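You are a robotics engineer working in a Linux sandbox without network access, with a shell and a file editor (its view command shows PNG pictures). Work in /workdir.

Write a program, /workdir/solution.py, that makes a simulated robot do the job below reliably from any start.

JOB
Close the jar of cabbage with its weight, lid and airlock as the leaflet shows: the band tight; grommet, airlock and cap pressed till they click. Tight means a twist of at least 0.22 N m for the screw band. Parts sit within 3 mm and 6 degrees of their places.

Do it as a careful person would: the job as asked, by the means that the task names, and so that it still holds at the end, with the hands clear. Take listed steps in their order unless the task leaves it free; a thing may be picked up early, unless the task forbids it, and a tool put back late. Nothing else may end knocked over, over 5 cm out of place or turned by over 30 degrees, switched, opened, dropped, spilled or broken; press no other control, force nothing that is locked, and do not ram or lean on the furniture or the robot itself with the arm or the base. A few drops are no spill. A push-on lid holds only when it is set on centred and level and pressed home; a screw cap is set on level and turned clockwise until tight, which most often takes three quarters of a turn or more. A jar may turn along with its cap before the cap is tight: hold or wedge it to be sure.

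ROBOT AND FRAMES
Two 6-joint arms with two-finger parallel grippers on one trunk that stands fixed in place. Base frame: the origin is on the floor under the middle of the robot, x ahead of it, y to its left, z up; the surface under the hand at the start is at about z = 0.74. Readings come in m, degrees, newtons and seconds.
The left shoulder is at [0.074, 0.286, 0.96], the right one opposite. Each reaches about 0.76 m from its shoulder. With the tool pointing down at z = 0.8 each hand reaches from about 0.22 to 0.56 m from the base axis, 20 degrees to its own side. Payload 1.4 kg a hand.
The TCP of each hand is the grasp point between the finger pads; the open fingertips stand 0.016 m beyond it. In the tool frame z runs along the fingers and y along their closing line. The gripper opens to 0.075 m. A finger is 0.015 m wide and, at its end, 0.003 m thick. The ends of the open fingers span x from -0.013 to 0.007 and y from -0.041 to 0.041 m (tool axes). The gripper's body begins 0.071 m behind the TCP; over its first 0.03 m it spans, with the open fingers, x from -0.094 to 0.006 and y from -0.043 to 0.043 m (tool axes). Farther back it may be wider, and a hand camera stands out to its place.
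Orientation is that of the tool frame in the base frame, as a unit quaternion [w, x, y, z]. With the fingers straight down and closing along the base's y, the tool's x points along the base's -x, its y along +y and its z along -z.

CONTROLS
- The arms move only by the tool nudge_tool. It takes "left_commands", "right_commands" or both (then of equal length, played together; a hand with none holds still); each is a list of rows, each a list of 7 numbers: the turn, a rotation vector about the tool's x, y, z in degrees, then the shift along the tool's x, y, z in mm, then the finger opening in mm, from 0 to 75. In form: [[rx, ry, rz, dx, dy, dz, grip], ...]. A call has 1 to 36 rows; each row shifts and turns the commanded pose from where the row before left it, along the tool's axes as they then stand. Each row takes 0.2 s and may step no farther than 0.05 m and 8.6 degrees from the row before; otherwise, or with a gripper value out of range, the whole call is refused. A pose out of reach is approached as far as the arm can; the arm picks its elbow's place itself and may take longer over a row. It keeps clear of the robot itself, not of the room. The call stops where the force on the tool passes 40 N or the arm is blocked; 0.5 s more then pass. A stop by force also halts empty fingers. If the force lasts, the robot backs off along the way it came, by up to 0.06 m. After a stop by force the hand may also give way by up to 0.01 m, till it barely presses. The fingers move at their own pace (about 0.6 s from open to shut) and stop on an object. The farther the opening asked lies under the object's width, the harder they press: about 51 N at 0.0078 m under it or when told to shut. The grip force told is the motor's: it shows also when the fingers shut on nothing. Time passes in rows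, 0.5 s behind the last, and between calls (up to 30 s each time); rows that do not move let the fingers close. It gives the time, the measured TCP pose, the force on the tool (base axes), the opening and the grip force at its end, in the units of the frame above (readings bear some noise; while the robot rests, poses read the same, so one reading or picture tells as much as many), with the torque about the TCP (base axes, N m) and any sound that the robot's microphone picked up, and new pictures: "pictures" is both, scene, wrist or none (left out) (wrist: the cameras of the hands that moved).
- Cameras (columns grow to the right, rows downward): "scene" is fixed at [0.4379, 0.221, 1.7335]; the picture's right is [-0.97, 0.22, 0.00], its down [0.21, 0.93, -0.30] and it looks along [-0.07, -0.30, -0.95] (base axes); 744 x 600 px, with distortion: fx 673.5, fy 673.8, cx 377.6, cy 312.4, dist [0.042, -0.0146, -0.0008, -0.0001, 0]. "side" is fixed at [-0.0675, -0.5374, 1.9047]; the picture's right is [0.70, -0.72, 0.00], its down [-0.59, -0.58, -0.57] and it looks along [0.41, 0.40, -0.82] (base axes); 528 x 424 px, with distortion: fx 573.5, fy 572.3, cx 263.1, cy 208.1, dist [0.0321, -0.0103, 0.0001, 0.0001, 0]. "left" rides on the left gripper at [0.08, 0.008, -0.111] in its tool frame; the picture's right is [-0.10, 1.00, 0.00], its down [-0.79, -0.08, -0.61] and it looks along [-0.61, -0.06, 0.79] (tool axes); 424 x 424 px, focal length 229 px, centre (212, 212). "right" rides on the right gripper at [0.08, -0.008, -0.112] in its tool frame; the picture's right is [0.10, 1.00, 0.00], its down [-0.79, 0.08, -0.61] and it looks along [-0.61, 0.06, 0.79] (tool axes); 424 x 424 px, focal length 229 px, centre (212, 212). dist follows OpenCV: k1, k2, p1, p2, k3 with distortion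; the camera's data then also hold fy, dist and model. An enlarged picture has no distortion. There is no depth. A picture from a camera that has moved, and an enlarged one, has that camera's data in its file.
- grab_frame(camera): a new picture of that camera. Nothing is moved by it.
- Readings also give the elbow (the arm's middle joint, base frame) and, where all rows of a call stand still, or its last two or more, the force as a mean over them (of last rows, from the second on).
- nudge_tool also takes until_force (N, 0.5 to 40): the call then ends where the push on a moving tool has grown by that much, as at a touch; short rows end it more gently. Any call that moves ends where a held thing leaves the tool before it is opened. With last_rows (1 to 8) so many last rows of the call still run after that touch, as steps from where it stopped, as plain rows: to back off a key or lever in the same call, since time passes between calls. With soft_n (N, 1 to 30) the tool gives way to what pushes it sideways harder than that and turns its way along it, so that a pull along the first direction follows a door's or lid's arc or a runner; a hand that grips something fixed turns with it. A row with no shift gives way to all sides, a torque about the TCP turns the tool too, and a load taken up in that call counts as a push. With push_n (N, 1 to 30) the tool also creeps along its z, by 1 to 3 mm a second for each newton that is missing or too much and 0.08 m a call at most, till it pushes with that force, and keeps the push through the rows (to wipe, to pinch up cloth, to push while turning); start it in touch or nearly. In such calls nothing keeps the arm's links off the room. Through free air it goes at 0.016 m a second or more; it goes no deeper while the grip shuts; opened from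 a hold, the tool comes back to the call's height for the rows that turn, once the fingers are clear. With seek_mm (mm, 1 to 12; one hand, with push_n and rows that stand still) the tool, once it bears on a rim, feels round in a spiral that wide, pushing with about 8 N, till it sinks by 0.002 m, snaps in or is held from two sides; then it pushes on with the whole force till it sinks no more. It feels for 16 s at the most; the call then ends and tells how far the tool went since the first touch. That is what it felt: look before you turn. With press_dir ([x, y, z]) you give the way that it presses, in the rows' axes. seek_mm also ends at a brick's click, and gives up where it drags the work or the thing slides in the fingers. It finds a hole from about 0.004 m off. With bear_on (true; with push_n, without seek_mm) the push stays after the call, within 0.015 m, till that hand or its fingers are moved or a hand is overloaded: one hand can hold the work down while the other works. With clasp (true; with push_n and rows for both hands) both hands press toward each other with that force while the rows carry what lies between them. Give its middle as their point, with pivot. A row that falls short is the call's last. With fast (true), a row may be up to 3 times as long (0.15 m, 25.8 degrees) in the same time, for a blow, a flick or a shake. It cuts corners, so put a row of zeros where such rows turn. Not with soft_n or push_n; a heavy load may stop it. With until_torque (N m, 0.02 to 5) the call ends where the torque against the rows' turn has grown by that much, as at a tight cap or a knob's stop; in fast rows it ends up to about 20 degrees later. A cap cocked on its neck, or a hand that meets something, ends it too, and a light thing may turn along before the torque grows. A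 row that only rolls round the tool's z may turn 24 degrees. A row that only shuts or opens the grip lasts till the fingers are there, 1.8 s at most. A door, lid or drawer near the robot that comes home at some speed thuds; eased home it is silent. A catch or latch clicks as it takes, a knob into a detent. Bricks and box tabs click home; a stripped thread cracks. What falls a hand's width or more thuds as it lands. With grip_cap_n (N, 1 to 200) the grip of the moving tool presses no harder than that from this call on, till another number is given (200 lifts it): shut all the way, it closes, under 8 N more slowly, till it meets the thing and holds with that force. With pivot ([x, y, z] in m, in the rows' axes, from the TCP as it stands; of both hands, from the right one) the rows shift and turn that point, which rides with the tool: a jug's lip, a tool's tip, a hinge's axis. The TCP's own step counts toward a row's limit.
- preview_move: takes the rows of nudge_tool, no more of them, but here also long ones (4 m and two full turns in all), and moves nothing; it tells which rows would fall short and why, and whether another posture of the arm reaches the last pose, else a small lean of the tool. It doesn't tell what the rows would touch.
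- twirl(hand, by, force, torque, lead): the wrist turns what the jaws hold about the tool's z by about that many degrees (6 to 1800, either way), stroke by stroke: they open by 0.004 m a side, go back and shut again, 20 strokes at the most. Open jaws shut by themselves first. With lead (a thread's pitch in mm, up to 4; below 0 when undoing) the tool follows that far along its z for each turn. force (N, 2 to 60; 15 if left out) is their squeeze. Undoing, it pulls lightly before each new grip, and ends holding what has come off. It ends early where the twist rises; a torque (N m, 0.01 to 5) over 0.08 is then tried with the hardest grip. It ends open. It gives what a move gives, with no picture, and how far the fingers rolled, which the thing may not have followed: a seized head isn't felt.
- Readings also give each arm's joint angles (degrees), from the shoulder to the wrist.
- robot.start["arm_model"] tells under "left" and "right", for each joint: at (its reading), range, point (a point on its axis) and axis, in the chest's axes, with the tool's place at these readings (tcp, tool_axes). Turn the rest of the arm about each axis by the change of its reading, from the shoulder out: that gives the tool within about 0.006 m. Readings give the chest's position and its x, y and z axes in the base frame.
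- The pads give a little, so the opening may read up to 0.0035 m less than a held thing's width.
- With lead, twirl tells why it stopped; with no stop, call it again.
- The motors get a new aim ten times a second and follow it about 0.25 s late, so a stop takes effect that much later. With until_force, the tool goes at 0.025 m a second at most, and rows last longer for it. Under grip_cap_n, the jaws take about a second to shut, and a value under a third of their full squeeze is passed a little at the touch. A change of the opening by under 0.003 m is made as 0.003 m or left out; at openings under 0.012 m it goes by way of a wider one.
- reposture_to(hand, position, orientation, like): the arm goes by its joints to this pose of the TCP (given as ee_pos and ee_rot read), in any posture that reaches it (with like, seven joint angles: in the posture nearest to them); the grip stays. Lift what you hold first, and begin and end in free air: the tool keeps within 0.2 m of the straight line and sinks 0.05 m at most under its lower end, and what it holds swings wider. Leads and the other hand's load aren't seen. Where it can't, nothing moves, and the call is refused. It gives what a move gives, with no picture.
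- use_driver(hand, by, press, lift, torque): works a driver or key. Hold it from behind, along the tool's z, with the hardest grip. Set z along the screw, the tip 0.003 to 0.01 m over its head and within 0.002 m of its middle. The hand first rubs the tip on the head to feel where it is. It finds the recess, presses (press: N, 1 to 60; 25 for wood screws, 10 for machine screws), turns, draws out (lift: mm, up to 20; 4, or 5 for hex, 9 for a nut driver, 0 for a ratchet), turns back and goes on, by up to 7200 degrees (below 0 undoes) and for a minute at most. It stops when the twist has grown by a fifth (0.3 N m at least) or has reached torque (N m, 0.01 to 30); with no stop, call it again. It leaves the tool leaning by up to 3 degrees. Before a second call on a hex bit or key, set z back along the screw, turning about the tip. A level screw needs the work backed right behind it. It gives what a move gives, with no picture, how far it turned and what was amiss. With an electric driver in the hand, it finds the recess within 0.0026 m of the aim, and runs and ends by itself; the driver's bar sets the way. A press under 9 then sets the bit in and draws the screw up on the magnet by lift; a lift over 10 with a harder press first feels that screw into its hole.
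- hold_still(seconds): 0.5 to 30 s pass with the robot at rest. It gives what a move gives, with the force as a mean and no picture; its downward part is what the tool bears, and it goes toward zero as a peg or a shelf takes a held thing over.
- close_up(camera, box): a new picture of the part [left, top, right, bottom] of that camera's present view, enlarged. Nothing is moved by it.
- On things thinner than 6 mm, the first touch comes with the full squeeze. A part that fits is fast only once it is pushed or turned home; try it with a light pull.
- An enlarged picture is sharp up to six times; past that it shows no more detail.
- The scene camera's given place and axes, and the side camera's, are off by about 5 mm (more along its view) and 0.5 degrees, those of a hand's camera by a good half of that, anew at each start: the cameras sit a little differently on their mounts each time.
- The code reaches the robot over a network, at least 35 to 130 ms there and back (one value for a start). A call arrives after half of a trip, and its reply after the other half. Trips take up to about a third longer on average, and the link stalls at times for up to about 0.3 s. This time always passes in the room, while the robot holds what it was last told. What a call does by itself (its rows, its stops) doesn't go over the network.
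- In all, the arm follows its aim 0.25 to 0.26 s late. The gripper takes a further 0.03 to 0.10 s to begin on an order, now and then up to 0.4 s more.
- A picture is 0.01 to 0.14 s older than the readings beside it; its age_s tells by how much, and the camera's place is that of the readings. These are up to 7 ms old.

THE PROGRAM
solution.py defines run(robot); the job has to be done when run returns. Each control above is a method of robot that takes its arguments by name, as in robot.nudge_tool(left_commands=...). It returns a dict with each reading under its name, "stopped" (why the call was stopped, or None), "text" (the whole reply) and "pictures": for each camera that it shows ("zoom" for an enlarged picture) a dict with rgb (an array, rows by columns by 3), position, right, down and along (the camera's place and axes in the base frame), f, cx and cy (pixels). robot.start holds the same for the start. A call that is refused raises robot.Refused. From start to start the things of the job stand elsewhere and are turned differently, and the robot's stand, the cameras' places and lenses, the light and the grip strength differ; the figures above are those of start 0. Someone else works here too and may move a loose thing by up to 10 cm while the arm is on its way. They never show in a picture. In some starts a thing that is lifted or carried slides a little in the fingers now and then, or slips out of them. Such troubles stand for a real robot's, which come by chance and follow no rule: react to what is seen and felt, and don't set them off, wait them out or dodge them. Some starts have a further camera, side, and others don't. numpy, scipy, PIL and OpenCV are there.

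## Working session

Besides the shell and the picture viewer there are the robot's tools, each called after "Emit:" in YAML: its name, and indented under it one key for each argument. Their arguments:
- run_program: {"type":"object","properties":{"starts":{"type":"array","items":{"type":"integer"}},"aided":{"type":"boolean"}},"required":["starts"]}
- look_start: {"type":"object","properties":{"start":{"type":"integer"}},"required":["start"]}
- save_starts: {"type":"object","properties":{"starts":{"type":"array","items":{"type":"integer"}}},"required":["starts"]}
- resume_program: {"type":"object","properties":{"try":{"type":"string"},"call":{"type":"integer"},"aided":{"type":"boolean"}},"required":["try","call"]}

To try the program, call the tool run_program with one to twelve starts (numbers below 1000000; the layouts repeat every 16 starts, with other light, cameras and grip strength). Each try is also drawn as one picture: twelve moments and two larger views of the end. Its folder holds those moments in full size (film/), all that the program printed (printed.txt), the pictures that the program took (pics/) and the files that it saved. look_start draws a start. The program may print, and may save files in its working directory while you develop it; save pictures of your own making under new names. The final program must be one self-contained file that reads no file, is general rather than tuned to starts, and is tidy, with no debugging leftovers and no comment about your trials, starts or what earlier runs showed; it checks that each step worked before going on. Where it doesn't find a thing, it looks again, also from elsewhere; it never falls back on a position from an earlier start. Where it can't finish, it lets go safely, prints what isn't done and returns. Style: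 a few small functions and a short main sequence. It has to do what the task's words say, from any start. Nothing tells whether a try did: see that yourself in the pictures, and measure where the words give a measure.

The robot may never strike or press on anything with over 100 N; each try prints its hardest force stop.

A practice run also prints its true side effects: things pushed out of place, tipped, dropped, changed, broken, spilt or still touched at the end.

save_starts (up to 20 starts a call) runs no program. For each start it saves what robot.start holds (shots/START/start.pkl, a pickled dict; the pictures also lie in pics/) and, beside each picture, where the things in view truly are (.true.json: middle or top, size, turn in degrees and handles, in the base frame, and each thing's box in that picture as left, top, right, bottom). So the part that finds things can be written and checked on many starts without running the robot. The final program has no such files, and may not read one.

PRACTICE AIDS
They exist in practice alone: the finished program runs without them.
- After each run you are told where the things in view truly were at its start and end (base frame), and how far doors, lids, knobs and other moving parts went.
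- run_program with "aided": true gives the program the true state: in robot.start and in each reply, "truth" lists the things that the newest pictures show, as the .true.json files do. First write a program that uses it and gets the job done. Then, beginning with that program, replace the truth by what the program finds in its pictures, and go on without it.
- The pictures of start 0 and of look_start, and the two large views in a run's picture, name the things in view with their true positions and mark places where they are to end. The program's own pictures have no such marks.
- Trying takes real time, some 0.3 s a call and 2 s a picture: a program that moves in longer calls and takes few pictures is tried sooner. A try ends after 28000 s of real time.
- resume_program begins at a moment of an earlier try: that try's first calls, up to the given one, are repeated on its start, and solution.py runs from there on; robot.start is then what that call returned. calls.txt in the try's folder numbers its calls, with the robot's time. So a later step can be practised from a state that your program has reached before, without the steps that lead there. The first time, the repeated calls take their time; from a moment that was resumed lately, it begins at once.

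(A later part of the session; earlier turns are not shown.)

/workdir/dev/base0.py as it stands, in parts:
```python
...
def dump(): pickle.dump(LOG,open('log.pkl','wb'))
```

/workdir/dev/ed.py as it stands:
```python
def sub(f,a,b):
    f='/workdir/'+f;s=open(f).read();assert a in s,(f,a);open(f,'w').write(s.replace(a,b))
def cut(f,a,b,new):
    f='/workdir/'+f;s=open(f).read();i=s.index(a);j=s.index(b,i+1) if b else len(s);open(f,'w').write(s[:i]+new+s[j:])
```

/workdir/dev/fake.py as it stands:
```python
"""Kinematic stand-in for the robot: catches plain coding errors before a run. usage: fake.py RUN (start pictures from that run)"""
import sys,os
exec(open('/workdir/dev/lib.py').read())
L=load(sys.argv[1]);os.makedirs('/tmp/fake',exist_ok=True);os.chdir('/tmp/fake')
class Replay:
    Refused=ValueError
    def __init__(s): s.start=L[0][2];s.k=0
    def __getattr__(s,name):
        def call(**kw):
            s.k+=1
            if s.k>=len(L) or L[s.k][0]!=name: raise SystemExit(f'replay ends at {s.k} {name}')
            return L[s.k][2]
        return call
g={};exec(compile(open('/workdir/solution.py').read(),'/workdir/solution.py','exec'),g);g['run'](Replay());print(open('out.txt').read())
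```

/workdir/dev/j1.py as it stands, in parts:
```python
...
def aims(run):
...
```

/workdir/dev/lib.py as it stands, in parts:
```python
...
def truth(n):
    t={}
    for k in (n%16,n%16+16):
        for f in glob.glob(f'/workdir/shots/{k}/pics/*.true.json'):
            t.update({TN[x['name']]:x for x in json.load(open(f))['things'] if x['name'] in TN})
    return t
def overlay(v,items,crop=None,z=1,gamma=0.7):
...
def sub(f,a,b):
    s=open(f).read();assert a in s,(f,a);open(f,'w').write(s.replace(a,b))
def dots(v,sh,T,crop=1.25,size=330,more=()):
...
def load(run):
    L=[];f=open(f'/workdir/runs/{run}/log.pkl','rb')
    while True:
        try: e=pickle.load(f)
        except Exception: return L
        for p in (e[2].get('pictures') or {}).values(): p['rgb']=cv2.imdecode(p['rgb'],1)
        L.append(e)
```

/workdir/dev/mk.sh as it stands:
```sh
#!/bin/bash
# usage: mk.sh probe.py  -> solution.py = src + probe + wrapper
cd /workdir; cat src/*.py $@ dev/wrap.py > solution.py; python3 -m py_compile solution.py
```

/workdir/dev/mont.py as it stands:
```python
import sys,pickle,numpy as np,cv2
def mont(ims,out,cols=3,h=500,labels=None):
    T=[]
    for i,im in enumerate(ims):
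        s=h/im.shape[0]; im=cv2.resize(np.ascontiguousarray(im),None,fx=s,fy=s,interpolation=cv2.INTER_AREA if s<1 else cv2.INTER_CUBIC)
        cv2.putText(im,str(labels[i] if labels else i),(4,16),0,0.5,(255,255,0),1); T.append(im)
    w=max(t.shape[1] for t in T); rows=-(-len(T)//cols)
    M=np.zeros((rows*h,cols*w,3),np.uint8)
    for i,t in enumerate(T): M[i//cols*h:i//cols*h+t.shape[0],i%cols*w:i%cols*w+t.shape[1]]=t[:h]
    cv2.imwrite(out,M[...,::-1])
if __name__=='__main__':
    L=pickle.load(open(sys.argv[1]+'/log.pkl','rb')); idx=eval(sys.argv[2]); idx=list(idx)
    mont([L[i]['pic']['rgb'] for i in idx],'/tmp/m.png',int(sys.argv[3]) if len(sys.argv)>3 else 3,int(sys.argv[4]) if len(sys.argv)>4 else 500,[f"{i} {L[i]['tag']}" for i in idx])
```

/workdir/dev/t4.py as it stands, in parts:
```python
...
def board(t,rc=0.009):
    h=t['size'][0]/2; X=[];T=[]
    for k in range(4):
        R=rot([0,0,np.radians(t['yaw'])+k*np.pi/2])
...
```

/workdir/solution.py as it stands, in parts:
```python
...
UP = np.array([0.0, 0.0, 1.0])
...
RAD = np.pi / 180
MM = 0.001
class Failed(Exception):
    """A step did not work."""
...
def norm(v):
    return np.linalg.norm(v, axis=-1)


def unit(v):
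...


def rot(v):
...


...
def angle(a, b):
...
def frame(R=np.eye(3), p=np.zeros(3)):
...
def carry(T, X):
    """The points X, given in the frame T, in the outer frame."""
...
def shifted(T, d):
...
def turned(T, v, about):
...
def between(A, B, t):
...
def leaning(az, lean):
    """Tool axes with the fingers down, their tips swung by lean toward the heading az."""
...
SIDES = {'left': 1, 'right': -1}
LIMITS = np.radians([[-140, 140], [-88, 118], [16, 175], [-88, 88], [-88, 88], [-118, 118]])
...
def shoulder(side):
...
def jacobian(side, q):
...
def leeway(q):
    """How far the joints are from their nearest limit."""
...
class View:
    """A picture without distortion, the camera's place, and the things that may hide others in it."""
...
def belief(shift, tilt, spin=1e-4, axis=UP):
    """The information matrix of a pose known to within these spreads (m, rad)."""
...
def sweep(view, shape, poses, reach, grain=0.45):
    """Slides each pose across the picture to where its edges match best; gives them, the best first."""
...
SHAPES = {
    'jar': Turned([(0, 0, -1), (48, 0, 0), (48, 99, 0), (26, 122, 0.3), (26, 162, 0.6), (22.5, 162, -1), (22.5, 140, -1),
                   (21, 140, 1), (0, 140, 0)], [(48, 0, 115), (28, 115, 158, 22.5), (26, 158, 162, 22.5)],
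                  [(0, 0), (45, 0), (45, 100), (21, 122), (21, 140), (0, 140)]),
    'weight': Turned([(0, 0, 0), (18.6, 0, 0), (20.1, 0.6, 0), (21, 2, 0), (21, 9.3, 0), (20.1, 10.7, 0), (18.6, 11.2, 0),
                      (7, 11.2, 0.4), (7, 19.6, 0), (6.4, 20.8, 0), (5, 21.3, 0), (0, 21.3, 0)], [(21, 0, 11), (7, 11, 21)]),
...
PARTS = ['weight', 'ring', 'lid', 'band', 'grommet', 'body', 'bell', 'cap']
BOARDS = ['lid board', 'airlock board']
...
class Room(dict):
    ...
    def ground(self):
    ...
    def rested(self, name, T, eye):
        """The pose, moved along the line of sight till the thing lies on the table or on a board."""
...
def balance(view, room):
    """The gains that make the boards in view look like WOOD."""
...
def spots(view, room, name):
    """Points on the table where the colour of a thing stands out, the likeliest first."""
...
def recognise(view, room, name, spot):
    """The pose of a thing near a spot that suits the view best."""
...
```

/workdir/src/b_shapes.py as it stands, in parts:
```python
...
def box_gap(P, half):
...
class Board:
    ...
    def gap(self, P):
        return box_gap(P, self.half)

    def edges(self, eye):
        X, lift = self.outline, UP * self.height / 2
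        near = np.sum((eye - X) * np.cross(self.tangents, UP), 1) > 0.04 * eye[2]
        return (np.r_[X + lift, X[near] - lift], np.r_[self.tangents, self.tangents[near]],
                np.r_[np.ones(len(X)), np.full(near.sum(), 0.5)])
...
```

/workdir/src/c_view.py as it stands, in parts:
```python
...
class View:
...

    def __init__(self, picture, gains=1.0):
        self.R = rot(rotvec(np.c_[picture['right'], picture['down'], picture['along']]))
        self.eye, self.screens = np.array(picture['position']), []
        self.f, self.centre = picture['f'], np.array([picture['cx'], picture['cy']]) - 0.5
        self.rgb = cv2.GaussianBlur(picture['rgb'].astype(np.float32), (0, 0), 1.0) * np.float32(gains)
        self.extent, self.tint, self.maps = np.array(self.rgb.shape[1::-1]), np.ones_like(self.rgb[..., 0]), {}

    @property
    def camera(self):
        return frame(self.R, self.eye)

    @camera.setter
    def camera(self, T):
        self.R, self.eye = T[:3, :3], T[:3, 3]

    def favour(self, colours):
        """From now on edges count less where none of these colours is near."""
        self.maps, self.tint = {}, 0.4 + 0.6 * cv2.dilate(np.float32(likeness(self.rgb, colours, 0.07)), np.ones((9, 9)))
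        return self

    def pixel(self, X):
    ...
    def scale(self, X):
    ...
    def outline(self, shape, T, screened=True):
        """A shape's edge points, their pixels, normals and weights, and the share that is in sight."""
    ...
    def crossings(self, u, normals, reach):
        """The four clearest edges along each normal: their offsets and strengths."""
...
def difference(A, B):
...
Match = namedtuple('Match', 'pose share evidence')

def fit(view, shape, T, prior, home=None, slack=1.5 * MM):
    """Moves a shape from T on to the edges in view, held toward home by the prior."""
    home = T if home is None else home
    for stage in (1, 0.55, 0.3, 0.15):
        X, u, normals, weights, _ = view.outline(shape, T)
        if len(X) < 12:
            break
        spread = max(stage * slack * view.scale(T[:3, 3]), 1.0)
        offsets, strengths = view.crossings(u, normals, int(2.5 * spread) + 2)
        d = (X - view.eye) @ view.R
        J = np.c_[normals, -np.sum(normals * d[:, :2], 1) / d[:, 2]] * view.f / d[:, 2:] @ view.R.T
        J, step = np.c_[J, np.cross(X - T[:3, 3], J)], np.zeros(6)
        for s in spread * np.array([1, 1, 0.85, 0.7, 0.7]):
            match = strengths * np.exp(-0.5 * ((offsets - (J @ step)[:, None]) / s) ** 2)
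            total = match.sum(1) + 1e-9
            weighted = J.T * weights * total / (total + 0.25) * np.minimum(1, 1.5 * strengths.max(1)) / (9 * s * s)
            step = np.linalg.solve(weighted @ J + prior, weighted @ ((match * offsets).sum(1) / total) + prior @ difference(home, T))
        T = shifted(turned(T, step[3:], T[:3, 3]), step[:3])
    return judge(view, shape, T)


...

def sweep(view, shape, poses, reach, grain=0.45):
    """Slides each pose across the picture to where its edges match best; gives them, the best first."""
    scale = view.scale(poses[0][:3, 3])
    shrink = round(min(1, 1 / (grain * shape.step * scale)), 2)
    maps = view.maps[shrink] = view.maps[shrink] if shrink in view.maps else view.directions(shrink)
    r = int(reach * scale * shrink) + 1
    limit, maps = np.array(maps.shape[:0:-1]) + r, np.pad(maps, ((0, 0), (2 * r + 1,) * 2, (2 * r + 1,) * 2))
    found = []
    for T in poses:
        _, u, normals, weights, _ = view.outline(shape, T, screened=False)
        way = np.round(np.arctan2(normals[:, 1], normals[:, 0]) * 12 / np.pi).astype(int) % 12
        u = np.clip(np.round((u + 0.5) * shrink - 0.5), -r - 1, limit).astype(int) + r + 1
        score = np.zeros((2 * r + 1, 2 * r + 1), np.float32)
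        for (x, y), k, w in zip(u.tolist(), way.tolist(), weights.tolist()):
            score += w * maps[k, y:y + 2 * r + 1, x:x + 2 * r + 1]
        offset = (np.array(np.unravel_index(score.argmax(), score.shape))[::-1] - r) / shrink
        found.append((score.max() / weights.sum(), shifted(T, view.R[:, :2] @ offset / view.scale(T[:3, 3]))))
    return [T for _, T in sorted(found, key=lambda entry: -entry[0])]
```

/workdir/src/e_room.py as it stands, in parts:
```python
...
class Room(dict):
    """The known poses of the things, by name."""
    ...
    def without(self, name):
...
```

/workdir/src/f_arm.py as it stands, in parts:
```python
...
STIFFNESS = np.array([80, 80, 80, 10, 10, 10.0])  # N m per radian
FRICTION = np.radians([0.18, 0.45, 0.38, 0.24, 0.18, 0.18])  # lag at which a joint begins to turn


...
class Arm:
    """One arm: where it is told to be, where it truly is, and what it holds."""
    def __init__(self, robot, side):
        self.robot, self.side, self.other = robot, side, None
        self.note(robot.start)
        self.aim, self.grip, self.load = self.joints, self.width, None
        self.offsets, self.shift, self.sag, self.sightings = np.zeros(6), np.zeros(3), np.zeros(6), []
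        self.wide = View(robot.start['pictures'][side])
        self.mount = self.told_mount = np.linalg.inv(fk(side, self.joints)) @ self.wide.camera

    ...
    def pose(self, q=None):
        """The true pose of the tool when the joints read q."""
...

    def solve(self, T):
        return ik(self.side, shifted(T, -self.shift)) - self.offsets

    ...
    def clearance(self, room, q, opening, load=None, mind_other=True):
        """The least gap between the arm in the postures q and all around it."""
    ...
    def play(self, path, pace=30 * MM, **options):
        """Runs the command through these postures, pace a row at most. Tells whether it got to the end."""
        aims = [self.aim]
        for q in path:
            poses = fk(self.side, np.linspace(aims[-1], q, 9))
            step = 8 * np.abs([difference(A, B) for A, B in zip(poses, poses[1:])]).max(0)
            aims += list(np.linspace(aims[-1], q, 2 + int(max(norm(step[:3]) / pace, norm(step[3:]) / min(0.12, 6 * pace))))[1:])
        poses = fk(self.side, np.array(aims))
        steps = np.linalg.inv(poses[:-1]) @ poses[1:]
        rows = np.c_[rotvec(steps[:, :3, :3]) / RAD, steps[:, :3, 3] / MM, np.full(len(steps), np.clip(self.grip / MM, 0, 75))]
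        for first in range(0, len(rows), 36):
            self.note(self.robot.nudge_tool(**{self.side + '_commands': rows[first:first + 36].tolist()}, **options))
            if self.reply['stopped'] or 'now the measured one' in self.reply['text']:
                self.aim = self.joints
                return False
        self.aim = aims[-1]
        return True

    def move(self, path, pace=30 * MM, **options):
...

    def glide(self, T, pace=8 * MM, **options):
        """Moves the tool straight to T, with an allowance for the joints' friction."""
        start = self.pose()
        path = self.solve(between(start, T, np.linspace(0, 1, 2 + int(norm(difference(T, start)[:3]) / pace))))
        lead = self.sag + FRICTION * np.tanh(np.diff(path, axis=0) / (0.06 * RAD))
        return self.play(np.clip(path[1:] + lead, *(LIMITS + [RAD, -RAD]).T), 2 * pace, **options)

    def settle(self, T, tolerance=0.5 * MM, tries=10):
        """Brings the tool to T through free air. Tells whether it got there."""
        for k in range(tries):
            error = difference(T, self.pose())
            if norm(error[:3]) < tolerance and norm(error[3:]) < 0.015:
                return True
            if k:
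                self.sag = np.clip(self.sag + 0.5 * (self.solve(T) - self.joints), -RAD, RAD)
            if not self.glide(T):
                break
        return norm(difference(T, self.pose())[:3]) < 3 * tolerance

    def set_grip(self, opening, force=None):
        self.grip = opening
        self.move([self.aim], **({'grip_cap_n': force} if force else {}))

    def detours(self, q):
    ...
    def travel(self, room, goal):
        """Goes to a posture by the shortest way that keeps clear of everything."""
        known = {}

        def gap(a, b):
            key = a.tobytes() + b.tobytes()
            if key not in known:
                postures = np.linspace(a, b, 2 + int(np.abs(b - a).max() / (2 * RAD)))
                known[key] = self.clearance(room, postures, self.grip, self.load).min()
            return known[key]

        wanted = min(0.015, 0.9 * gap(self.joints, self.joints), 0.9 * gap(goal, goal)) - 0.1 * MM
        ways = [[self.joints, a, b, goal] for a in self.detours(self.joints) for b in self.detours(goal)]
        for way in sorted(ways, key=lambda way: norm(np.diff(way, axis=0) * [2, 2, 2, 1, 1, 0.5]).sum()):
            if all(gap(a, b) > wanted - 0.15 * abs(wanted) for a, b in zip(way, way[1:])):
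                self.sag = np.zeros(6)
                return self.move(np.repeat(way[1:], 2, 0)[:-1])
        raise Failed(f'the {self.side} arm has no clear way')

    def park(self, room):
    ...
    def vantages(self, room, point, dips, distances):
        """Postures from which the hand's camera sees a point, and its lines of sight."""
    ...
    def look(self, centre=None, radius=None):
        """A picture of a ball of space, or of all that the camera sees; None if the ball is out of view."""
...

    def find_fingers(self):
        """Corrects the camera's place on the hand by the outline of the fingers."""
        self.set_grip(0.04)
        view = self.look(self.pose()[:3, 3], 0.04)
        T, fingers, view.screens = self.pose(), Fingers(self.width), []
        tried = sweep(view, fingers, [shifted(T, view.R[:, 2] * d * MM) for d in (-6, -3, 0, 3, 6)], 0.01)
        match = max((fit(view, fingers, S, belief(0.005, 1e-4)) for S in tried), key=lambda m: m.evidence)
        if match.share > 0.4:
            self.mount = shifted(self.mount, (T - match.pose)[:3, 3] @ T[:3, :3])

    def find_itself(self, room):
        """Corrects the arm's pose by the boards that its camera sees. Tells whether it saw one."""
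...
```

```bash
cd /workdir
python3 - <<'E'
import sys;sys.path.insert(0,'dev')
from ed import *
cut('src/c_view.py',"def fit(view","def sweep",'''def fit(views, shape, T, prior, slack=1.5 * MM):
    """Moves a shape on to the edges in the views, held toward T by the prior."""
    home = T
    for stage in (1, 0.55, 0.3, 0.15):
        terms, step = [], np.zeros(6)
        for view in views:
            X, u, normals, weights, _ = view.outline(shape, T)
            if len(X) >= 12:
                spread, d = max(stage * slack * view.scale(T[:3, 3]), 1.0), (X - view.eye) @ view.R
                offsets, strengths = view.crossings(u, normals, int(2.5 * spread) + 2)
                J = np.c_[normals, -np.sum(normals * d[:, :2], 1) / d[:, 2]] * view.f / d[:, 2:] @ view.R.T
                terms.append((np.c_[J, np.cross(X - T[:3, 3], J)] / spread, offsets / spread, strengths, weights))
        if not terms:
            break
        J, offsets, strengths, weights = map(np.concatenate, zip(*terms))
        for s in (1, 1, 0.85, 0.7, 0.7):
            match = strengths * np.exp(-0.5 * ((offsets - (J @ step)[:, None]) / s) ** 2)
            total = match.sum(1) + 1e-9
            weighted = J.T * weights * total / (total + 0.25) * np.minimum(1, 1.5 * strengths.max(1)) / (9 * s * s)
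            step = np.linalg.solve(weighted @ J + prior, weighted @ ((match * offsets).sum(1) / total) + prior @ difference(home, T))
        T = shifted(turned(T, step[3:], T[:3, 3]), step[:3])
    verdicts = np.array([judge(view, shape, T) for view in views])
    return Match(T, verdicts[:, 0].mean(), verdicts[:, 1].sum())


def judge(view, shape, T):
    """What share of a shape's edges the view shows, and by how much those outweigh the missing ones."""
    X, u, normals, weights, in_sight = view.outline(shape, T)
    if len(X) < 12:
        return 0.0, -1.0
    pitch = shape.step * view.scale(T[:3, 3])
    spread = max(0.13 * pitch, 1.0)
    offsets, strengths = view.crossings(u, normals, int(2.5 * spread) + 2)
    match = (strengths * np.exp(-0.5 * (offsets / spread) ** 2)).max(1)
    apart = u[:, None] - u
    crowd = np.exp(-0.5 * (np.sum(apart * normals, 2) / (1.5 * spread)) ** 2 - 0.5 * (norm(apart) / pitch) ** 2)
    weights = weights / crowd.sum(1)
    return match @ weights / weights.sum() * min(1, in_sight / 0.3), (match - 0.3) @ weights * shape.step / shape.size


''')
import re
for f in('src/e_room.py','src/f_arm.py'):
    s=open(f).read();open(f,'w').write(s.replace('fit(view,','fit([view],'))
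sub('src/f_arm.py',"FRICTION = np.radians([0.18, 0.45, 0.38, 0.24, 0.18, 0.18])  # lag at which a joint begins to turn\n","")
sub('src/f_arm.py',"self.sag, self.sightings","self.lead, self.sightings")
sub('src/f_arm.py',"                self.sag = np.zeros(6)\n","                self.lead = np.zeros(6)\n")
cut('src/f_arm.py',"    def glide","    def set_grip",'''    def glide(self, T, pace=8 * MM, **options):
        """Moves the tool straight to T."""
        start = self.pose(self.aim - self.lead)
        path = self.solve(between(start, T, np.linspace(0, 1, 2 + int(norm(difference(T, start)[:3]) / pace))[1:]))
        self.move(np.clip(path + self.lead, *(LIMITS + [RAD, -RAD]).T), 1.5 * pace, **options)

    def settle(self, T, tolerance=0.7 * MM, tries=10):
        """Brings the tool to T through free air, against the joints' friction and sag."""
        for _ in range(tries):
            self.glide(T)
            error = difference(T, self.pose())
            if norm(error * [1, 1, 0.7, 0.03, 0.03, 0.03]) < tolerance:
                break
            self.adjust(self.solve(T) - self.joints)

    def adjust(self, error):
        """Lets the command lead the goal further by a joint error; the stiff shoulder leaves some of its part to the rest."""
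        J = jacobian(self.side, self.joints) * np.repeat([1, 0.1], 3)[:, None]
        step = np.linalg.solve(J.T @ J + np.diag([0, 0.15, 0, 0, 0, 0]) ** 2 + 1e-5 * np.eye(6), J.T @ J @ error)
        lead = np.clip(self.lead + 0.5 * (step + error), -3 * RAD, 3 * RAD)
        self.lead, self.owed = lead, lead - self.lead

''')
cut('src/f_arm.py',"    def glide","    def set_grip",'''    def glide(self, T, pace=8 * MM, **options):
        """Moves the tool straight to T."""
        path = self.solve(between(self.goal, T, np.linspace(0, 1, 2 + int(norm(difference(T, self.goal)[:3]) / pace))[1:]))
        self.move(np.clip(path + self.lead, *(LIMITS + [RAD, -RAD]).T), 1.5 * pace, **options)

    def settle(self, T, tolerance=0.8 * MM, tries=10):
        """Brings the tool to T through free air, against the joints' friction and sag."""
        self.glide(T)
        for _ in range(tries):
            if norm(difference(T, self.pose()) * [1, 1, 0.7, 0.03, 0.03, 0.03]) < tolerance:
                break
            self.correct(difference(T, self.pose()))
            self.glide(T)

    def correct(self, error):
        """Lets the command lead the goal by this much more, sparing the shoulder, which sticks the most."""
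        J, weights = jacobian(self.side, self.joints), np.repeat([1, 0.01], 3)
        step = np.linalg.solve(J.T * weights @ J + np.diag([0, 0.01, 0, 0, 0, 0]) + 1e-5 * np.eye(6), J.T * weights @ error)
        self.lead = np.clip(self.lead + step, -3 * RAD, 3 * RAD)

''')
sub('src/f_arm.py','''    def solve(self, T):''','''    @property
    def goal(self):
        """Where the command means the tool to be."""
        return self.pose(self.meant)

    def solve(self, T):''')
sub('src/f_arm.py',"""                self.aim = self.joints
                return False
        self.aim = aims[-1]
""","""                self.aim, self.meant, self.lead = self.joints, self.joints, np.zeros(6)
                return False
        self.aim, self.meant = aims[-1], aims[-1] - self.lead
""")
sub('src/f_arm.py',"self.aim, self.grip, self.load = self.joints, self.width, None","self.aim, self.meant, self.grip, self.load = self.joints, self.joints, self.width, None")
E
cat > src/g_plan.py <<'E'
# ---------------------------------------------------------------- choosing a grasp

Hold = namedtuple('Hold', 'height offset width force')  # where the pads meet a part (mm) and how hard (N)
HOLDS = {'weight': Hold(18, 0, 14, 25), 'ring': Hold(7, 22.5, 7, 15), 'lid': Hold(13, 0, 25, 25),
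         'band': Hold(14, 0, 60, 25), 'grommet': Hold(14, 0, 20.6, 15), 'body': Hold(64, 0, 34, 15),
         'bell': Hold(28, 0, 22, 10), 'cap': Hold(8, 0, 41, 15)}

# what a part sits on; the heights of its foot above that one's foot (mm): at the first touch, when let go, and when home
Seat = namedtuple('Seat', 'base touch release home')
SEATS = {'weight': Seat('jar', 162, 143, 140), 'ring': Seat('jar', 162, 160, 157), 'lid': Seat('ring', 9, 4, 4),
         'band': Seat('jar', 168, 154, 150), 'grommet': Seat('lid', 16, 12, 8), 'body': Seat('grommet', 16.7, 10, 2.7),
         'bell': Seat('body', 74, 52, 26), 'cap': Seat('body', 74, 70, 64)}

Move = namedtuple('Move', 'arm pick put place')  # tool poses in the part's frame, and where the part goes (None: its seat)


def seat_pose(room, name, height):
    """The pose of a part whose foot stands this many mm above the foot of its base."""
    base = SEATS[name].base
    rise = height * MM + (SHAPES[name].height - SHAPES[base].height) / 2
    return frame(p=carry(room[base], UP * (SEATS[name].touch * MM - SHAPES[base].height / 2))
                 + UP * (rise - SEATS[name].touch * MM + SHAPES[base].height / 2))


def spread(name):
    """The opening with which the fingers go round a part."""
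    return min(HOLDS[name].width + (10 if name in ('weight', 'ring') else 14), 75) * MM


def grasps(name):
    """Tool poses in a part's frame, by way of holding it and by spin about its axis, and the merit of each way."""
    hold = HOLDS[name]
    lean, depth, offset = (v.ravel() for v in np.meshgrid(np.arange(-140, 141, 5) * RAD, np.array([2.5, 4, 6, 8.5, 12]) * MM,
                                                          np.unique([hold.offset, -hold.offset]) * MM))
    R = leaning(0 * lean, lean)
    tcp = UP * (hold.height * MM - SHAPES[name].height / 2) + R[:, :, 1] * offset[:, None] + R[:, :, 2] * (depth[:, None] - 16 * MM)
    spins = frame(rot(np.outer(np.arange(0, 360, 12) * RAD, UP)))
    return spins @ frame(R, tcp)[:, None], 0.4 * np.log(depth / MM) - 0.8 * np.abs(lean - 15 * RAD)


def rate(arm, room, name, T):
    """How well each grasp serves to take a part at T or to leave it there; -inf where it can't."""
    poses = T @ grasps(name)[0]
    stops = [arm.solve(shifted(poses, up * UP - back * poses[..., :3, 2])) for up, back in ((0, 0), (0, 0.025), (0, 0.06), (0.04, 0))]
    free = leeway(np.array(stops)).min(0)
    gap = np.where((free > 2 * RAD) & (poses[..., 2, 2] < 0.2), 3 * MM, -1.0)
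    around, rest = Room(room, **{name: T}), room.without(name)
    for q, things, opening in [(stops[0], Room(), spread(name)), *[(q, around, spread(name)) for q in stops[:3]],
                               *[(q, rest, HOLDS[name].width * MM) for q in stops[::3]]]:
        alive = gap > 0.5 * MM
        if alive.any():
            gap[alive] = np.minimum(gap[alive], arm.clearance(things, q[alive], opening, mind_other=False))
    wrist = 0.5 * stops[0][..., 4] ** 2 + 0.15 * stops[0][..., 5] ** 2
    return np.where(gap > 0.5 * MM, 0.3 * gap / MM + 3 * np.minimum(free, 0.15) - wrist, -np.inf)


def plan(arms, room, name):
    """The best way to take a part to its seat."""
    G, merit = grasps(name)
    here, there = ([rate(arm, room, name, T) for arm in arms] for T in (room[name], seat_pose(room, name, SEATS[name].release)))
    value = np.max(here, 2) + np.max(there, 2) + merit
    a, w = np.unravel_index(value.argmax(), value.shape)
    if value[a, w] == -np.inf:
        raise Failed(f'no way to grasp the {name}')
    return Move(arms[a], G[w, here[a][w].argmax()], G[w, there[a][w].argmax()], None)


E
cat > dev/t8.py <<'E'
exec(open('/workdir/dev/lib.py').read())
class R: pass
r=R();r.start=load('011_start10')[0][2]
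arms=[Arm(r,s) for s in SIDES];arms[0].other,arms[1].other=arms[1],arms[0]
for n in map(int,sys.argv[1:]):
    tr=truth(n);room=Room()
    for k,t in tr.items():
        room[k]=frame(rot(UP*t['yaw']*RAD),t['centre']) if k in BOARDS else frame(p=t['centre'])
    room.pop('leaflet',0);out=[]
    for name in PARTS:
        t0=time.time()
        try:
            m=plan(arms,room,name);out.append(f"{name} {m.arm.side[0]} th{angle(m.pick[:3,2],-UP)/RAD:.0f} d{(16-(UP*(HOLDS[name].height*MM-SHAPES[name].height/2)-m.pick[:3,3])@m.pick[:3,2]/MM):.1f} {time.time()-t0:.1f}s")
        except Failed as e: out.append(name+' FAIL')
        room[name]=seat_pose(room,name,SEATS[name].home)
    print(n,' | '.join(out))
E
python3 dev/t8.py 10 11 13
```

```text
10 weight l th20 d2.5 1.0s | ring l th20 d2.5 1.9s | lid l th20 d2.5 1.0s | band l th20 d6.0 2.3s | grommet l th20 d2.5 1.8s | body r th35 d12.0 1.7s | bell l th30 d2.5 1.9s | cap l th30 d2.5 1.6s
11 weight l th15 d2.5 1.0s | ring l th10 d2.5 2.0s | lid l th10 d2.5 1.0s | band l th15 d4.0 2.3s | grommet l th15 d2.5 2.1s | body r th35 d12.0 1.9s | bell l th20 d2.5 1.5s | cap l th25 d2.5 1.7s
13 weight r th45 d2.5 0.4s | ring FAIL | lid r th25 d2.5 0.8s | band r th25 d6.0 2.0s | grommet r th30 d2.5 1.3s | body r th35 d12.0 0.9s | bell r th35 d2.5 1.1s | cap r th35 d2.5 1.2s
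```

```bash
cd /workdir; python3 - <<'E'
import sys;sys.path.insert(0,'dev')
from ed import *
cut('src/g_plan.py',"    base = SEATS[name].base\n","def spread",'''    base = SEATS[name].base
    mouth = carry(room[base], UP * SHAPES[base].height / 2)
    return frame(p=mouth + UP * (height * MM - SHAPES[base].height + SHAPES[name].height / 2))


''')
sub('src/b_shapes.py','''        return box_gap(P, self.half)

    def edges''','''        return box_gap(P, self.half)

    def contains(self, P):
        return self.gap(P) < -MM

    def edges''')
sub('src/f_arm.py',"    def find_fingers",'''    def look_at(self, room, name, margin=8 * MM):
        """A picture of one thing (of the jar, its upper end), with the others as screens."""
        centre, radius = room[name][:3, 3], SHAPES[name].size + margin
        if name == 'jar':
            centre, radius = centre + 0.045 * UP, 0.055 + margin
        view = self.look(centre, radius)
        if view is None:
            raise Failed(f'the {name} is out of the {self.side} camera\\'s sight')
        view.screens += [(SHAPES[other], T) for other, T in room.items() if other not in (name, 'leaflet')
                         and norm(np.cross(T[:3, 3] - centre, unit(view.eye - centre))) < radius + SHAPES[other].size]
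        return view

    def find_fingers''')
E
cat > src/h_work.py <<'E'
# ---------------------------------------------------------------- finding the things

def snapshot(robot, camera, gains=1.0, centre=None, radius=None):
    """A picture by a fixed camera of a ball of space, or of all that it sees; None if the ball is out of view."""
    wide = View(robot.start['pictures'][camera])
    box = [0, 0, *wide.extent.tolist()] if centre is None else wide.box(centre, radius)
    return box and View(robot.close_up(camera=camera, box=box)['pictures']['zoom'], gains)


def survey(robot):
    room, overview, gains = Room(), snapshot(robot, 'scene'), np.ones(3)
    for name in BOARDS + ['leaflet', 'jar', 'cap', 'bell', 'ring', 'band', 'lid', 'weight', 'body', 'grommet']:
        matches = []
        for _, spot in zip(range(3), spots(overview, room, name)):
            view = snapshot(robot, 'scene', gains, spot, max(0.06, 1.3 * SHAPES[name].size))
            matches.append(recognise(view, room, name, spot))
            if matches[-1].share > 0.6 or name == 'leaflet':
                break
        room[name] = max(matches, key=lambda m: m.evidence).pose
        if name == BOARDS[1]:
            gains = balance(overview, room)
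            overview.rgb *= np.float32(gains)
    return room


def warm_up(arm, room):
    """Finds the errors of an arm's readings by looking at the boards from several postures."""
    arm.find_fingers()
    near, far = sorted(room.ground().values(), key=lambda T: -T[1, 3] * SIDES[arm.side])
    for board, dip, distance, swing in ((near, 55, 0.38, 0), (near, 40, 0.3, 35), (far, 45, 0.34, 0), (near, 55, 0.28, -25)):
        postures, sights = arm.vantages(room, board[:3, 3], dip + np.array([-10, 0, 10]), [distance, distance + 0.05])
        if len(postures):
            wish = rot(swing * RAD * UP) @ unit((board[:3, 3] - shoulder(arm.side)) * [1, 1, 0]) - UP * np.tan(dip * RAD)
            arm.travel(room, postures[np.argmax(sights @ wish)])
            arm.find_itself(room)
    arm.park(room)


# ---------------------------------------------------------------- handling a part

def nearest_spin(T, G, tool):
    """The tool pose with the grasp G on a part at T, spun about the part's axis so as to be nearest to a given one."""
    M = G[:3, :3] @ tool[:3, :3].T @ T[:3, :3]
    return T @ frame(rot(UP * np.arctan2(M[0, 1] - M[1, 0], M[0, 0] + M[1, 1]))) @ G


def backed(T, distance):
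    return shifted(T, -distance * T[:3, 2])


def take(room, name, move):
    arm, shape = move.arm, SHAPES[name]
    arm.other.park(room)
    arm.grip = spread(name)
    tool = room[name] @ move.pick
    arm.travel(room, arm.solve(backed(tool, 0.06)))
    arm.find_itself(room)
    view = arm.look_at(room, name, 0.02)
    T = sweep(view, shape, [room[name]], 0.015, 0.3)[0]
    match = fit([view], shape, room.rested(name, T, view.eye), belief([0.005, 0.005, 0.001], 0.02, axis=T[:3, 2]))
    print(name, 'seen', match.share, difference(match.pose, room[name]) / np.repeat([MM, RAD], 3))
    room[name] = match.pose
    tool = nearest_spin(room[name], move.pick, tool)
    arm.glide(backed(tool, 0.025))
    arm.settle(backed(tool, 0.025), 1.5 * MM)
    arm.settle(backed(tool, 0.003), 1.5 * MM)
    arm.settle(tool)
    print(' at', difference(arm.pose(), tool) / np.repeat([MM, RAD], 3))
    arm.set_grip(0, HOLDS[name].force)
    arm.move([arm.aim] * 2)
    arm.load = name, np.linalg.inv(arm.pose()) @ room.pop(name)
    print(' width', arm.width / MM, arm.reply[arm.side + '_grip_force'])
    arm.glide(shifted(tool, 0.04 * UP))
    print(' width', arm.width / MM)


def watch(arm, room):
    """Puts an arm's camera where it sees the work on the jar from the side of the other one's."""
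    point = (arm.other.pose() @ arm.other.load[1])[:3, 3] - 0.025 * UP
    theirs = unit((point - (arm.other.pose() @ arm.other.mount)[:3, 3]) * [1, 1, 0])
    arm.set_grip(0.075)
    postures, sights = arm.vantages(room, point, [10, 20, 30], [0.24, 0.28, 0.33])
    if not len(postures):
        raise Failed(f'the {arm.side} arm finds no place to watch from')
    distances = norm((arm.pose(postures) @ arm.mount)[:, :3, 3] - point)
    arm.travel(room, postures[np.argmin((sights @ theirs) ** 2 + 2 * distances + 0.2 * postures[:, 4] ** 2 + np.abs(sights[:, 2] + 0.34))])


def with_load(room, arm):
    return Room(room, **{arm.load[0]: arm.pose() @ arm.load[1]}) if arm.load else room


def register(arm, room, name):
    """Corrects an arm's position by how its camera sees a thing."""
    view = arm.look_at(room, name, 0.012)
    match = fit([view], SHAPES[name], sweep(view, SHAPES[name], [room[name]], 0.01, 0.3)[0], belief(0.002, 0.005))
    print('  register', arm.side, name, round(match.share, 2), (room[name] - match.pose)[:3, 3] / MM)
    arm.shift = arm.shift + (room[name] - match.pose)[:3, 3]


def measure(arms, room, name):
    """The pose of a part by both hands' cameras."""
    views, T = [arm.look_at(room, name) for arm in arms], room[name]
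    T = sweep(views[0], SHAPES[name], [T], 0.005, 0.25)[0]
    match = fit(views, SHAPES[name], T, belief(0.004, 0.1, axis=T[:3, 2]), slack=2.5 * MM)
    match = fit(views, SHAPES[name], match.pose, belief(0.004, 0.1, axis=match.pose[:3, 2]), slack=MM)
    print('  measure', name, round(match.share, 2), difference(match.pose, room[name]) / np.repeat([MM, RAD], 3),
          'off seat', (match.pose - seat_pose(room, name, 0))[:3, 3] / MM, 'tilt', round(angle(match.pose[:3, 2], UP) / RAD, 1))
    return match


def over(arm, room, height):
    """The tool pose at which the held part is upright over its seat, its foot at this height."""
    name, held = arm.load
    return nearest_spin(seat_pose(room, name, height), np.linalg.inv(held), arm.goal)


def line_up(room, name, move):
    arm, seat = move.arm, SEATS[name]
    arms = arm, arm.other
    arm.travel(room, arm.solve(nearest_spin(seat_pose(room, name, seat.touch + 25), np.linalg.inv(arm.load[1]), move.put)))
    watch(arm.other, with_load(room, arm))
    for gap in (20, 8):
        for a in arms:
            register(a, with_load(room, arm), seat.base)
        match = measure(arms, with_load(room, arm), name)
        arm.load = name, np.linalg.inv(arm.pose()) @ match.pose
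        arm.settle(over(arm, room, seat.touch + gap), 1.5 * MM)


def lower(arm, room, start, end):
    for height in np.linspace(start, end, 2 + int((start - end) / 2.5)):
        T = over(arm, room, height)
        arm.glide(T)
        error = difference(T, arm.pose())
        print('   lower', round(height, 1), -error[:3] / MM, arm.reply[arm.side + '_force'])
        arm.correct(0.6 * error * [1, 1, height > SEATS[arm.load[0]].touch + 1, 0.5, 0.5, 0.5])


def press(arm, force):
    """Presses straight down with this force from where the tool is."""
    return arm.play([arm.joints + jacobian(arm.side, arm.joints)[:3].T @ (-force * UP) / STIFFNESS], 10 * MM)


def let_go(arm, room):
    name = arm.load[0]
    room[name], arm.load = arm.pose() @ arm.load[1], None
    arm.move([arm.joints + arm.lead], 10 * MM)
    arm.set_grip(spread(name))
    arm.glide(backed(arm.goal, 0.04))


E
cat > dev/p6.py <<'E'
def tell(name):
    SPY.grab_frame(camera='scene');t=SPY.truth[name];j=SPY.truth['jar']
    print(f'  TRUTH[{SPY.n}]',name,np.array(t['centre'])*1000-np.array(j['centre'])*[1000,1000,0]-[0,0,740],'tilt',t['tilt'],'yaw',t['yaw'],t['foot_top_z'],'jar',j['centre'],j['yaw'],j['tilt'])
def setup(robot):
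    arms=[Arm(robot,s) for s in('right','left')];arms[0].other,arms[1].other=arms[1],arms[0]
    for a in arms: a.park(Room())
    room=survey(robot)
    d=room['airlock board'][:3,3]-robot.truth['airlock board']['centre']
    for k in PARTS:
        t=robot.truth[k];print(k,(room[k][:3,3]-d-t['centre'])/MM,round(angle(room[k][:3,2],UP)/RAD),t['tilt'])
        if t['tilt']==0 and room[k][2,2]<.999: room[k]=frame(p=t['centre']+d)
    for a in arms: warm_up(a,room)
    return arms,room
def save(arms,room,tag):
    pickle.dump(([{k:v for k,v in a.__dict__.items() if k not in('robot','other','wide')} for a in arms],dict(room),SPY.start,SPY.n),open(f'state_{tag}.pkl','wb'));print('SAVED',tag,SPY.n)
def restore(robot,path):
    A,R,start,n=pickle.load(open(path,'rb'));robot.start=start
    arms=[Arm(robot,s) for s in('right','left')];arms[0].other,arms[1].other=arms[1],arms[0]
    for a,d in zip(arms,A): a.__dict__.update(d)
    robot.n=n
    return arms,Room(R)
def bring(arms,room,name):
    m=plan(arms,room,name);print('=====',name,m.arm.side,round(angle(m.pick[:3,2],-UP)/RAD),SPY.n)
    m=m._replace(put=seat_pose(room,name,0)@m.put)
    take(room,name,m);line_up(room,name,m);tell(name);return m.arm
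def run(robot):
    arms,room=setup(robot);save(arms,room,'start')
    for name in PARTS[:3]:
        s=SEATS[name];arm=bring(arms,room,name);lower(arm,room,s.touch+6,s.release-1);tell(name)
        let_go(arm,room);tell(name)
        room[name]=seat_pose(room,name,s.home);room[name]=measure((arm,arm.other),room,name).pose
        save(arms,room,name)
E
dev/mk.sh dev/p6.py; python3 -m pyflakes solution.py 2>&1 | head
```

```text
python3.13: No module named pyflakes
```

Emit:
run_program:
  starts: [10]
  aided: true

```text
start 10: the program ran to its end; ended at 324 s after 259 calls; force stops 0; side effects: none; picture: runs/013_start10/film.png
truly, at the start (base frame, m): fermenting jar middle [0.491, 0.033, 0.821], turned 24.0 degrees; clay weight middle [0.485, 0.172, 0.768], turned -84.0 degrees; sealing ring middle [0.454, 0.286, 0.762], turned -164.0 degrees; pierced lid middle [0.393, 0.163, 0.766], turned -84.0 degrees; float bell middle [0.434, -0.144, 0.774], turned 45.0 degrees; screw band middle [0.384, 0.254, 0.768], turned -84.0 degrees; rubber grommet middle [0.394, -0.124, 0.758], turned -90.0 degrees; airlock body middle [0.493, -0.259, 0.757], turned -99.0 degrees; airlock cap middle [0.372, -0.19, 0.764], turned 33.0 degrees; airlock board middle [0.43, -0.16, 0.749], turned -90.0 degrees; lid board middle [0.434, 0.213, 0.749], turned -84.0 degrees
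truly, at the end (base frame, m): fermenting jar middle [0.511, -0.032, 0.821], turned 22.0 degrees; clay weight middle [0.485, 0.172, 0.768], turned -84.0 degrees; sealing ring middle [0.454, 0.286, 0.762], turned -164.0 degrees; pierced lid middle [0.393, 0.163, 0.766], turned -84.0 degrees; float bell middle [0.434, -0.144, 0.774], turned 45.0 degrees; screw band middle [0.384, 0.254, 0.768], turned -84.0 degrees; rubber grommet middle [0.394, -0.124, 0.758], turned -90.0 degrees; airlock body middle [0.493, -0.259, 0.757], turned -99.0 degrees; airlock cap middle [0.372, -0.19, 0.764], turned 33.0 degrees; lid board middle [0.434, 0.213, 0.749], turned -84.0 degrees; airlock board middle [0.43, -0.16, 0.749], turned -90.0 degrees; airlock leaflet middle [0.729, -0.04, 0.873], turned -86.0 degrees
```

```bash
cd /workdir; cat runs/013_start*/out.txt
```

```text
weight [  12.25 -348.51    2.5 ] 143 0
ring [  17.58 -352.49   -1.57] 0 0
lid [  16.51 -351.61   -1.25] 0 0
band [  17.99 -351.6    -0.92] 0 0
grommet [  16.68 -351.85   -8.88] 0 0
body [  12.84 -349.06   -0.7 ] 90 90
bell [  19.45 -355.77  -18.87] 0 0
cap [  18.08 -355.32  -17.37] 0 0
SAVED start 47
===== weight left 15 47
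weight seen 0.06351385052221295 [ 12.86  33.16 -17.48  -0.02   0.03   0.  ]
 at [-10.53 -11.06  36.51  -1.5    0.47  -0.04]
 width 0.0 26.5
 width 0.0
  register left jar 0.15 [ -1.25 -10.05   2.4 ]
  register right jar 0.16 [-4.6   1.98  4.04]
  measure weight 0.17 [ 4.62  3.16  8.59 -2.3  -2.21 -0.  ] off seat [ -1.73  -5.18 199.52] tilt 3.9
  register left jar 0.17 [-2.92  2.78 -3.7 ]
  register right jar 0.17 [ 0.13  0.46 -0.19]
  measure weight 0.13 [ 0.04 -3.66  3.83 -1.9  -0.68  0.05] off seat [ -3.06  -0.79 158.02] tilt 1.3
  TRUTH[122] weight [-26. 204.  28.] tilt 0 yaw -84.0 [0.758, 0.779] jar [0.511, -0.032, 0.821] 22.0 0
   lower 168.0 [ -0.09   0.24 -26.56] [0.9, -1.0, -0.6]
   lower 165.6 [  0.64   0.67 -21.82] [0.7, 0.6, 0.1]
   lower 163.3 [  0.13  -0.57 -14.41] [0.0, 0.1, 0.6]
   lower 160.9 [ -0.44  -0.76 -10.14] [-0.6, 0.2, 0.4]
   lower 158.5 [ -0.97   0.43 -12.5 ] [0.4, -1.0, -0.6]
   lower 156.2 [-3.33  1.42  0.31] [0.1, -0.7, -0.4]
   lower 153.8 [-1.13  0.18  6.34] [0.0, 0.7, -0.1]
   lower 151.5 [-0.48  0.2   9.25] [-0.2, 0.1, 0.4]
   lower 149.1 [-0.24  0.53 11.47] [-0.9, 0.2, 0.2]
   lower 146.7 [-0.63 -0.21  6.92] [-0.6, 0.0, -1.5]
   lower 144.4 [ 1.71 -1.35  9.8 ] [1.7, -1.3, 0.0]
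   lower 142.0 [-0.61  0.25  6.55] [-0.3, 0.1, -1.2]
  TRUTH[135] weight [-26. 204.  28.] tilt 0 yaw -84.0 [0.758, 0.779] jar [0.511, -0.032, 0.821] 22.0 0
  TRUTH[139] weight [-26. 204.  28.] tilt 0 yaw -84.0 [0.758, 0.779] jar [0.511, -0.032, 0.821] 22.0 0
  measure weight 0.11 [ 0.86 -4.09  1.52  2.2  -0.61 -0.01] off seat [  0.86  -4.09 141.52] tilt 2.3
SAVED weight 141
===== ring left 15 141
ring seen 0.10341254454977791 [-12.24   4.38  -3.1   -0.14  -0.1    0.  ]
 at [ 1.87  0.38  5.81  0.17 -0.93  0.02]
 width 0.0 19.9
 width 0.0
  register left jar 0.18 [3.53 8.36 0.55]
  register right jar 0.17 [-8.61  6.76  3.35]
  measure ring 0.15 [4.64 1.68 3.74 1.66 1.84 0.02] off seat [  9.76  13.46 192.59] tilt 2.5
  register left jar 0.12 [-7.43 -9.17 -8.74]
  register right jar 0.17 [ 0.6  -0.52  1.78]
  measure ring 0.19 [ 2.07  1.39  4.4  -1.12  0.04 -0.01] off seat [ -5.47  -7.97 177.96] tilt 0.9
  TRUTH[196] ring [-57. 318.  22.] tilt 0 yaw -164.0 [0.758, 0.767] jar [0.511, -0.032, 0.821] 22.0 0
   lower 168.0 [ 0.4   0.37 -0.49] [2.8, -0.7, -0.3]
   lower 165.8 [ 0.34 -0.02 -1.08] [2.2, -0.1, 0.0]
   lower 163.5 [ 0.59  0.29 -2.17] [3.3, -1.6, 1.0]
   lower 161.2 [ 0.25  1.1  -1.45] [1.3, 0.2, -0.1]
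   lower 159.0 [-0.56  0.69 -2.29] [0.6, -0.8, -0.1]
  TRUTH[202] ring [-57. 318.  22.] tilt 0 yaw -164.0 [0.758, 0.767] jar [0.511, -0.032, 0.821] 22.0 0
  TRUTH[206] ring [-57. 318.  22.] tilt 0 yaw -164.0 [0.758, 0.767] jar [0.511, -0.032, 0.821] 22.0 0
  measure ring 0.14 [-4.99 -3.28 -3.13  1.39  2.36 -0.01] off seat [ -4.99  -3.28 153.87] tilt 2.7
SAVED ring 208
===== lid left 20 208
lid seen 0.10630800919499031 [16.36 -4.07  0.98 -0.03  0.13  0.  ]
 at [-0.02 -0.12 -0.26 -0.14 -0.2   0.16]
 width 0.0 9.3
 width 0.0
  register left ring 0.19 [6.52 6.92 6.59]
  register right ring 0.17 [-7.98  3.8  -1.97]
  measure lid 0.2 [ 2.9   0.17  0.2  -0.72  0.33  0.01] off seat [ 9.15  9.88 42.37] tilt 0.8
  register left ring 0.14 [4.47 8.45 2.59]
  register right ring 0.18 [ -3.97   1.5  -10.93]
  measure lid 0.22 [ 8.    2.29  3.1   8.49 -2.5   0.02] off seat [12.13 11.09 35.43] tilt 9.1
  TRUTH[246] lid [-118.  195.   26.] tilt 0 yaw -84.0 [0.758, 0.773] jar [0.511, -0.032, 0.821] 22.0 0
   lower 15.0 [1.07 0.36 1.97] [1.6, -1.6, 0.0]
   lower 12.6 [0.72 0.43 0.62] [3.4, -1.8, 0.0]
   lower 10.2 [ 0.3   0.44 -0.32] [1.1, -0.4, -0.7]
   lower 7.8 [ 0.09  0.12 -0.59] [1.7, -1.8, -0.4]
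   lower 5.4 [ 0.39  0.3  -0.59] [2.1, -0.7, 0.1]
   lower 3.0 [-0.09  0.74  0.26] [3.3, -1.1, -0.9]
  TRUTH[253] lid [-118.  195.   26.] tilt 0 yaw -84.0 [0.758, 0.773] jar [0.511, -0.032, 0.821] 22.0 0
  TRUTH[257] lid [-118.  195.   26.] tilt 0 yaw -84.0 [0.758, 0.773] jar [0.511, -0.032, 0.821] 22.0 0
  measure lid 0.15 [-3.2   6.81 -0.99 -2.07  1.88  0.01] off seat [-3.2   6.81  3.01] tilt 2.8
SAVED lid 259
calls 259 cpu 32
```

```bash
cd /workdir; python3 - <<'E'
exec(open('/workdir/dev/lib.py').read())
L=load('013_start10');A,R,st,n=pickle.load(open('runs/013_start10/state_start.pkl','rb'))
for k,T in R.items(): print(k,T[:3,3])
for i,(n,kw,r) in enumerate(L[:12]): print(i,n,kw.get('box'))
v=View(L[3][2]['pictures']['zoom'])
ims=[overlay(v,[(SHAPES[k],T) for k,T in R.items()])]+[L[i][2]['pictures']['zoom']['rgb'] for i in (4,5,6)]
mont(ims,'/tmp/m.png',4,380)
p=None
for i,(n,kw,r) in enumerate(L):
    for t in r.get('truth') or []:
        if t['name']=='fermenting jar' and t['centre']!=p: p=t['centre'];print(i,p,[L[k][2].get('left_ee_pos') for k in range(max(i-3,0),i)])
E
```

```text
lid board [0.71 0.07 0.75]
airlock board [0.41 0.18 0.75]
leaflet [ 0.74 -0.05  0.87]
jar [0.48 0.03 0.82]
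cap [ 0.37 -0.2   0.75]
bell [ 0.43 -0.16  0.76]
ring [0.45 0.28 0.76]
band [0.38 0.25 0.77]
lid [0.39 0.15 0.76]
weight [0.47 0.51 0.77]
body [ 0.49 -0.27  0.76]
grommet [ 0.39 -0.13  0.75]
0 start None
1 nudge_tool None
2 nudge_tool None
3 close_up [0, 0, 744, 600]
4 close_up [93, 312, 372, 591]
5 close_up [336, 164, 586, 413]
6 close_up [111, 109, 356, 354]
7 close_up [124, 337, 340, 554]
8 close_up [365, 192, 559, 386]
9 close_up [225, 79, 409, 262]
10 close_up [32, 0, 585, 392]
11 close_up [236, 220, 438, 421]
0 [0.491, 0.033, 0.821] []
33 [0.511, -0.032, 0.821] [[0.1063, 0.5602, 1.0861], [0.1063, 0.5601, 1.0861], None]
```

View /tmp/m.png

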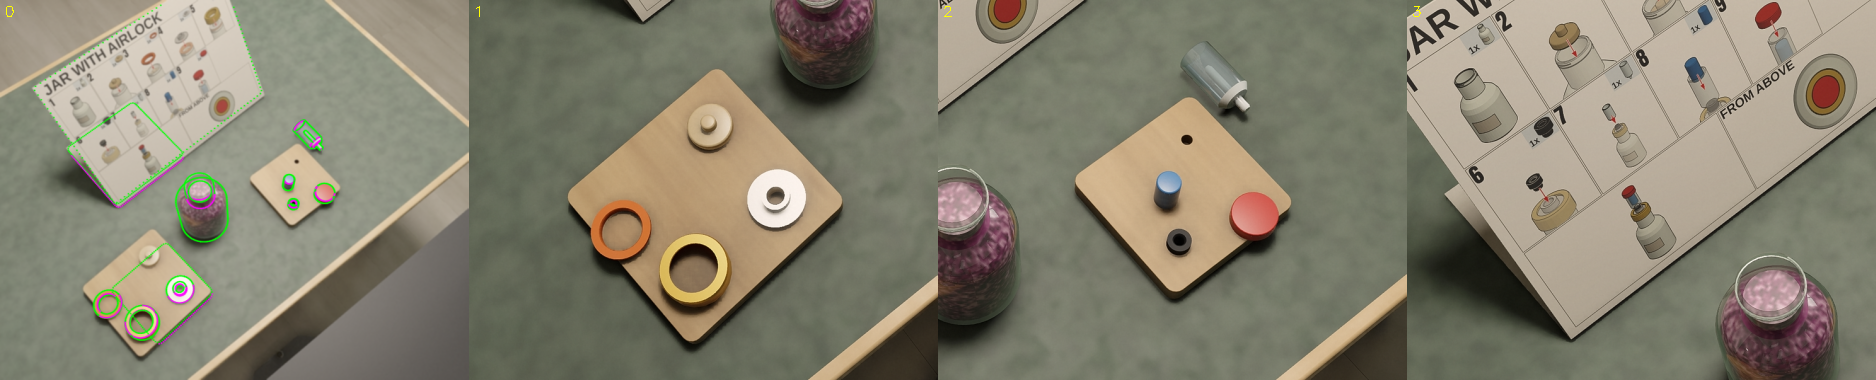

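```bash
cd /workdir; python3 - <<'E'
exec(open('/workdir/dev/lib.py').read())
L=load('013_start10');ov=View(L[3][2]['pictures']['zoom']);ims=[]
for i,spot in zip((4,5,6),spots(ov,Room(),'lid board')):
    v=View(L[i][2]['pictures']['zoom']);m=recognise(v,Room(),'lid board',spot);print(spot,m.pose[:3,3],m[1:]);ims.append(dots(v,SHAPES['lid board'],m.pose,1.1,500))
    m=fit([v],SHAPES['lid board'],m.pose,belief(.02,1e-4,.1),.004);print(m.pose[:3,3]*1000,m[1:])
mont(ims[:1],'/tmp/m.png',1,500)
E
```

```text
[0.44 0.2  0.75] [0.43 0.2  0.75] (np.float64(0.4433657725715184), np.float64(0.3715947660243564))
[434.49 203.64 738.03] (np.float64(0.8575338000094955), np.float64(1.4437704581387771))
[ 0.43 -0.16  0.75] [ 0.44 -0.19  0.75] (np.float64(0.3897628163798304), np.float64(0.24453829086505766))
[ 440.57 -185.57  751.83] (np.float64(0.4071623511220668), np.float64(0.29196810307616455))
[0.69 0.02 0.75] [0.71 0.07 0.75] (np.float64(0.5106552204516539), np.float64(0.5544572338502788))
[690.67  71.85 786.41] (np.float64(0.6220484388106543), np.float64(0.8525698331582009))
```

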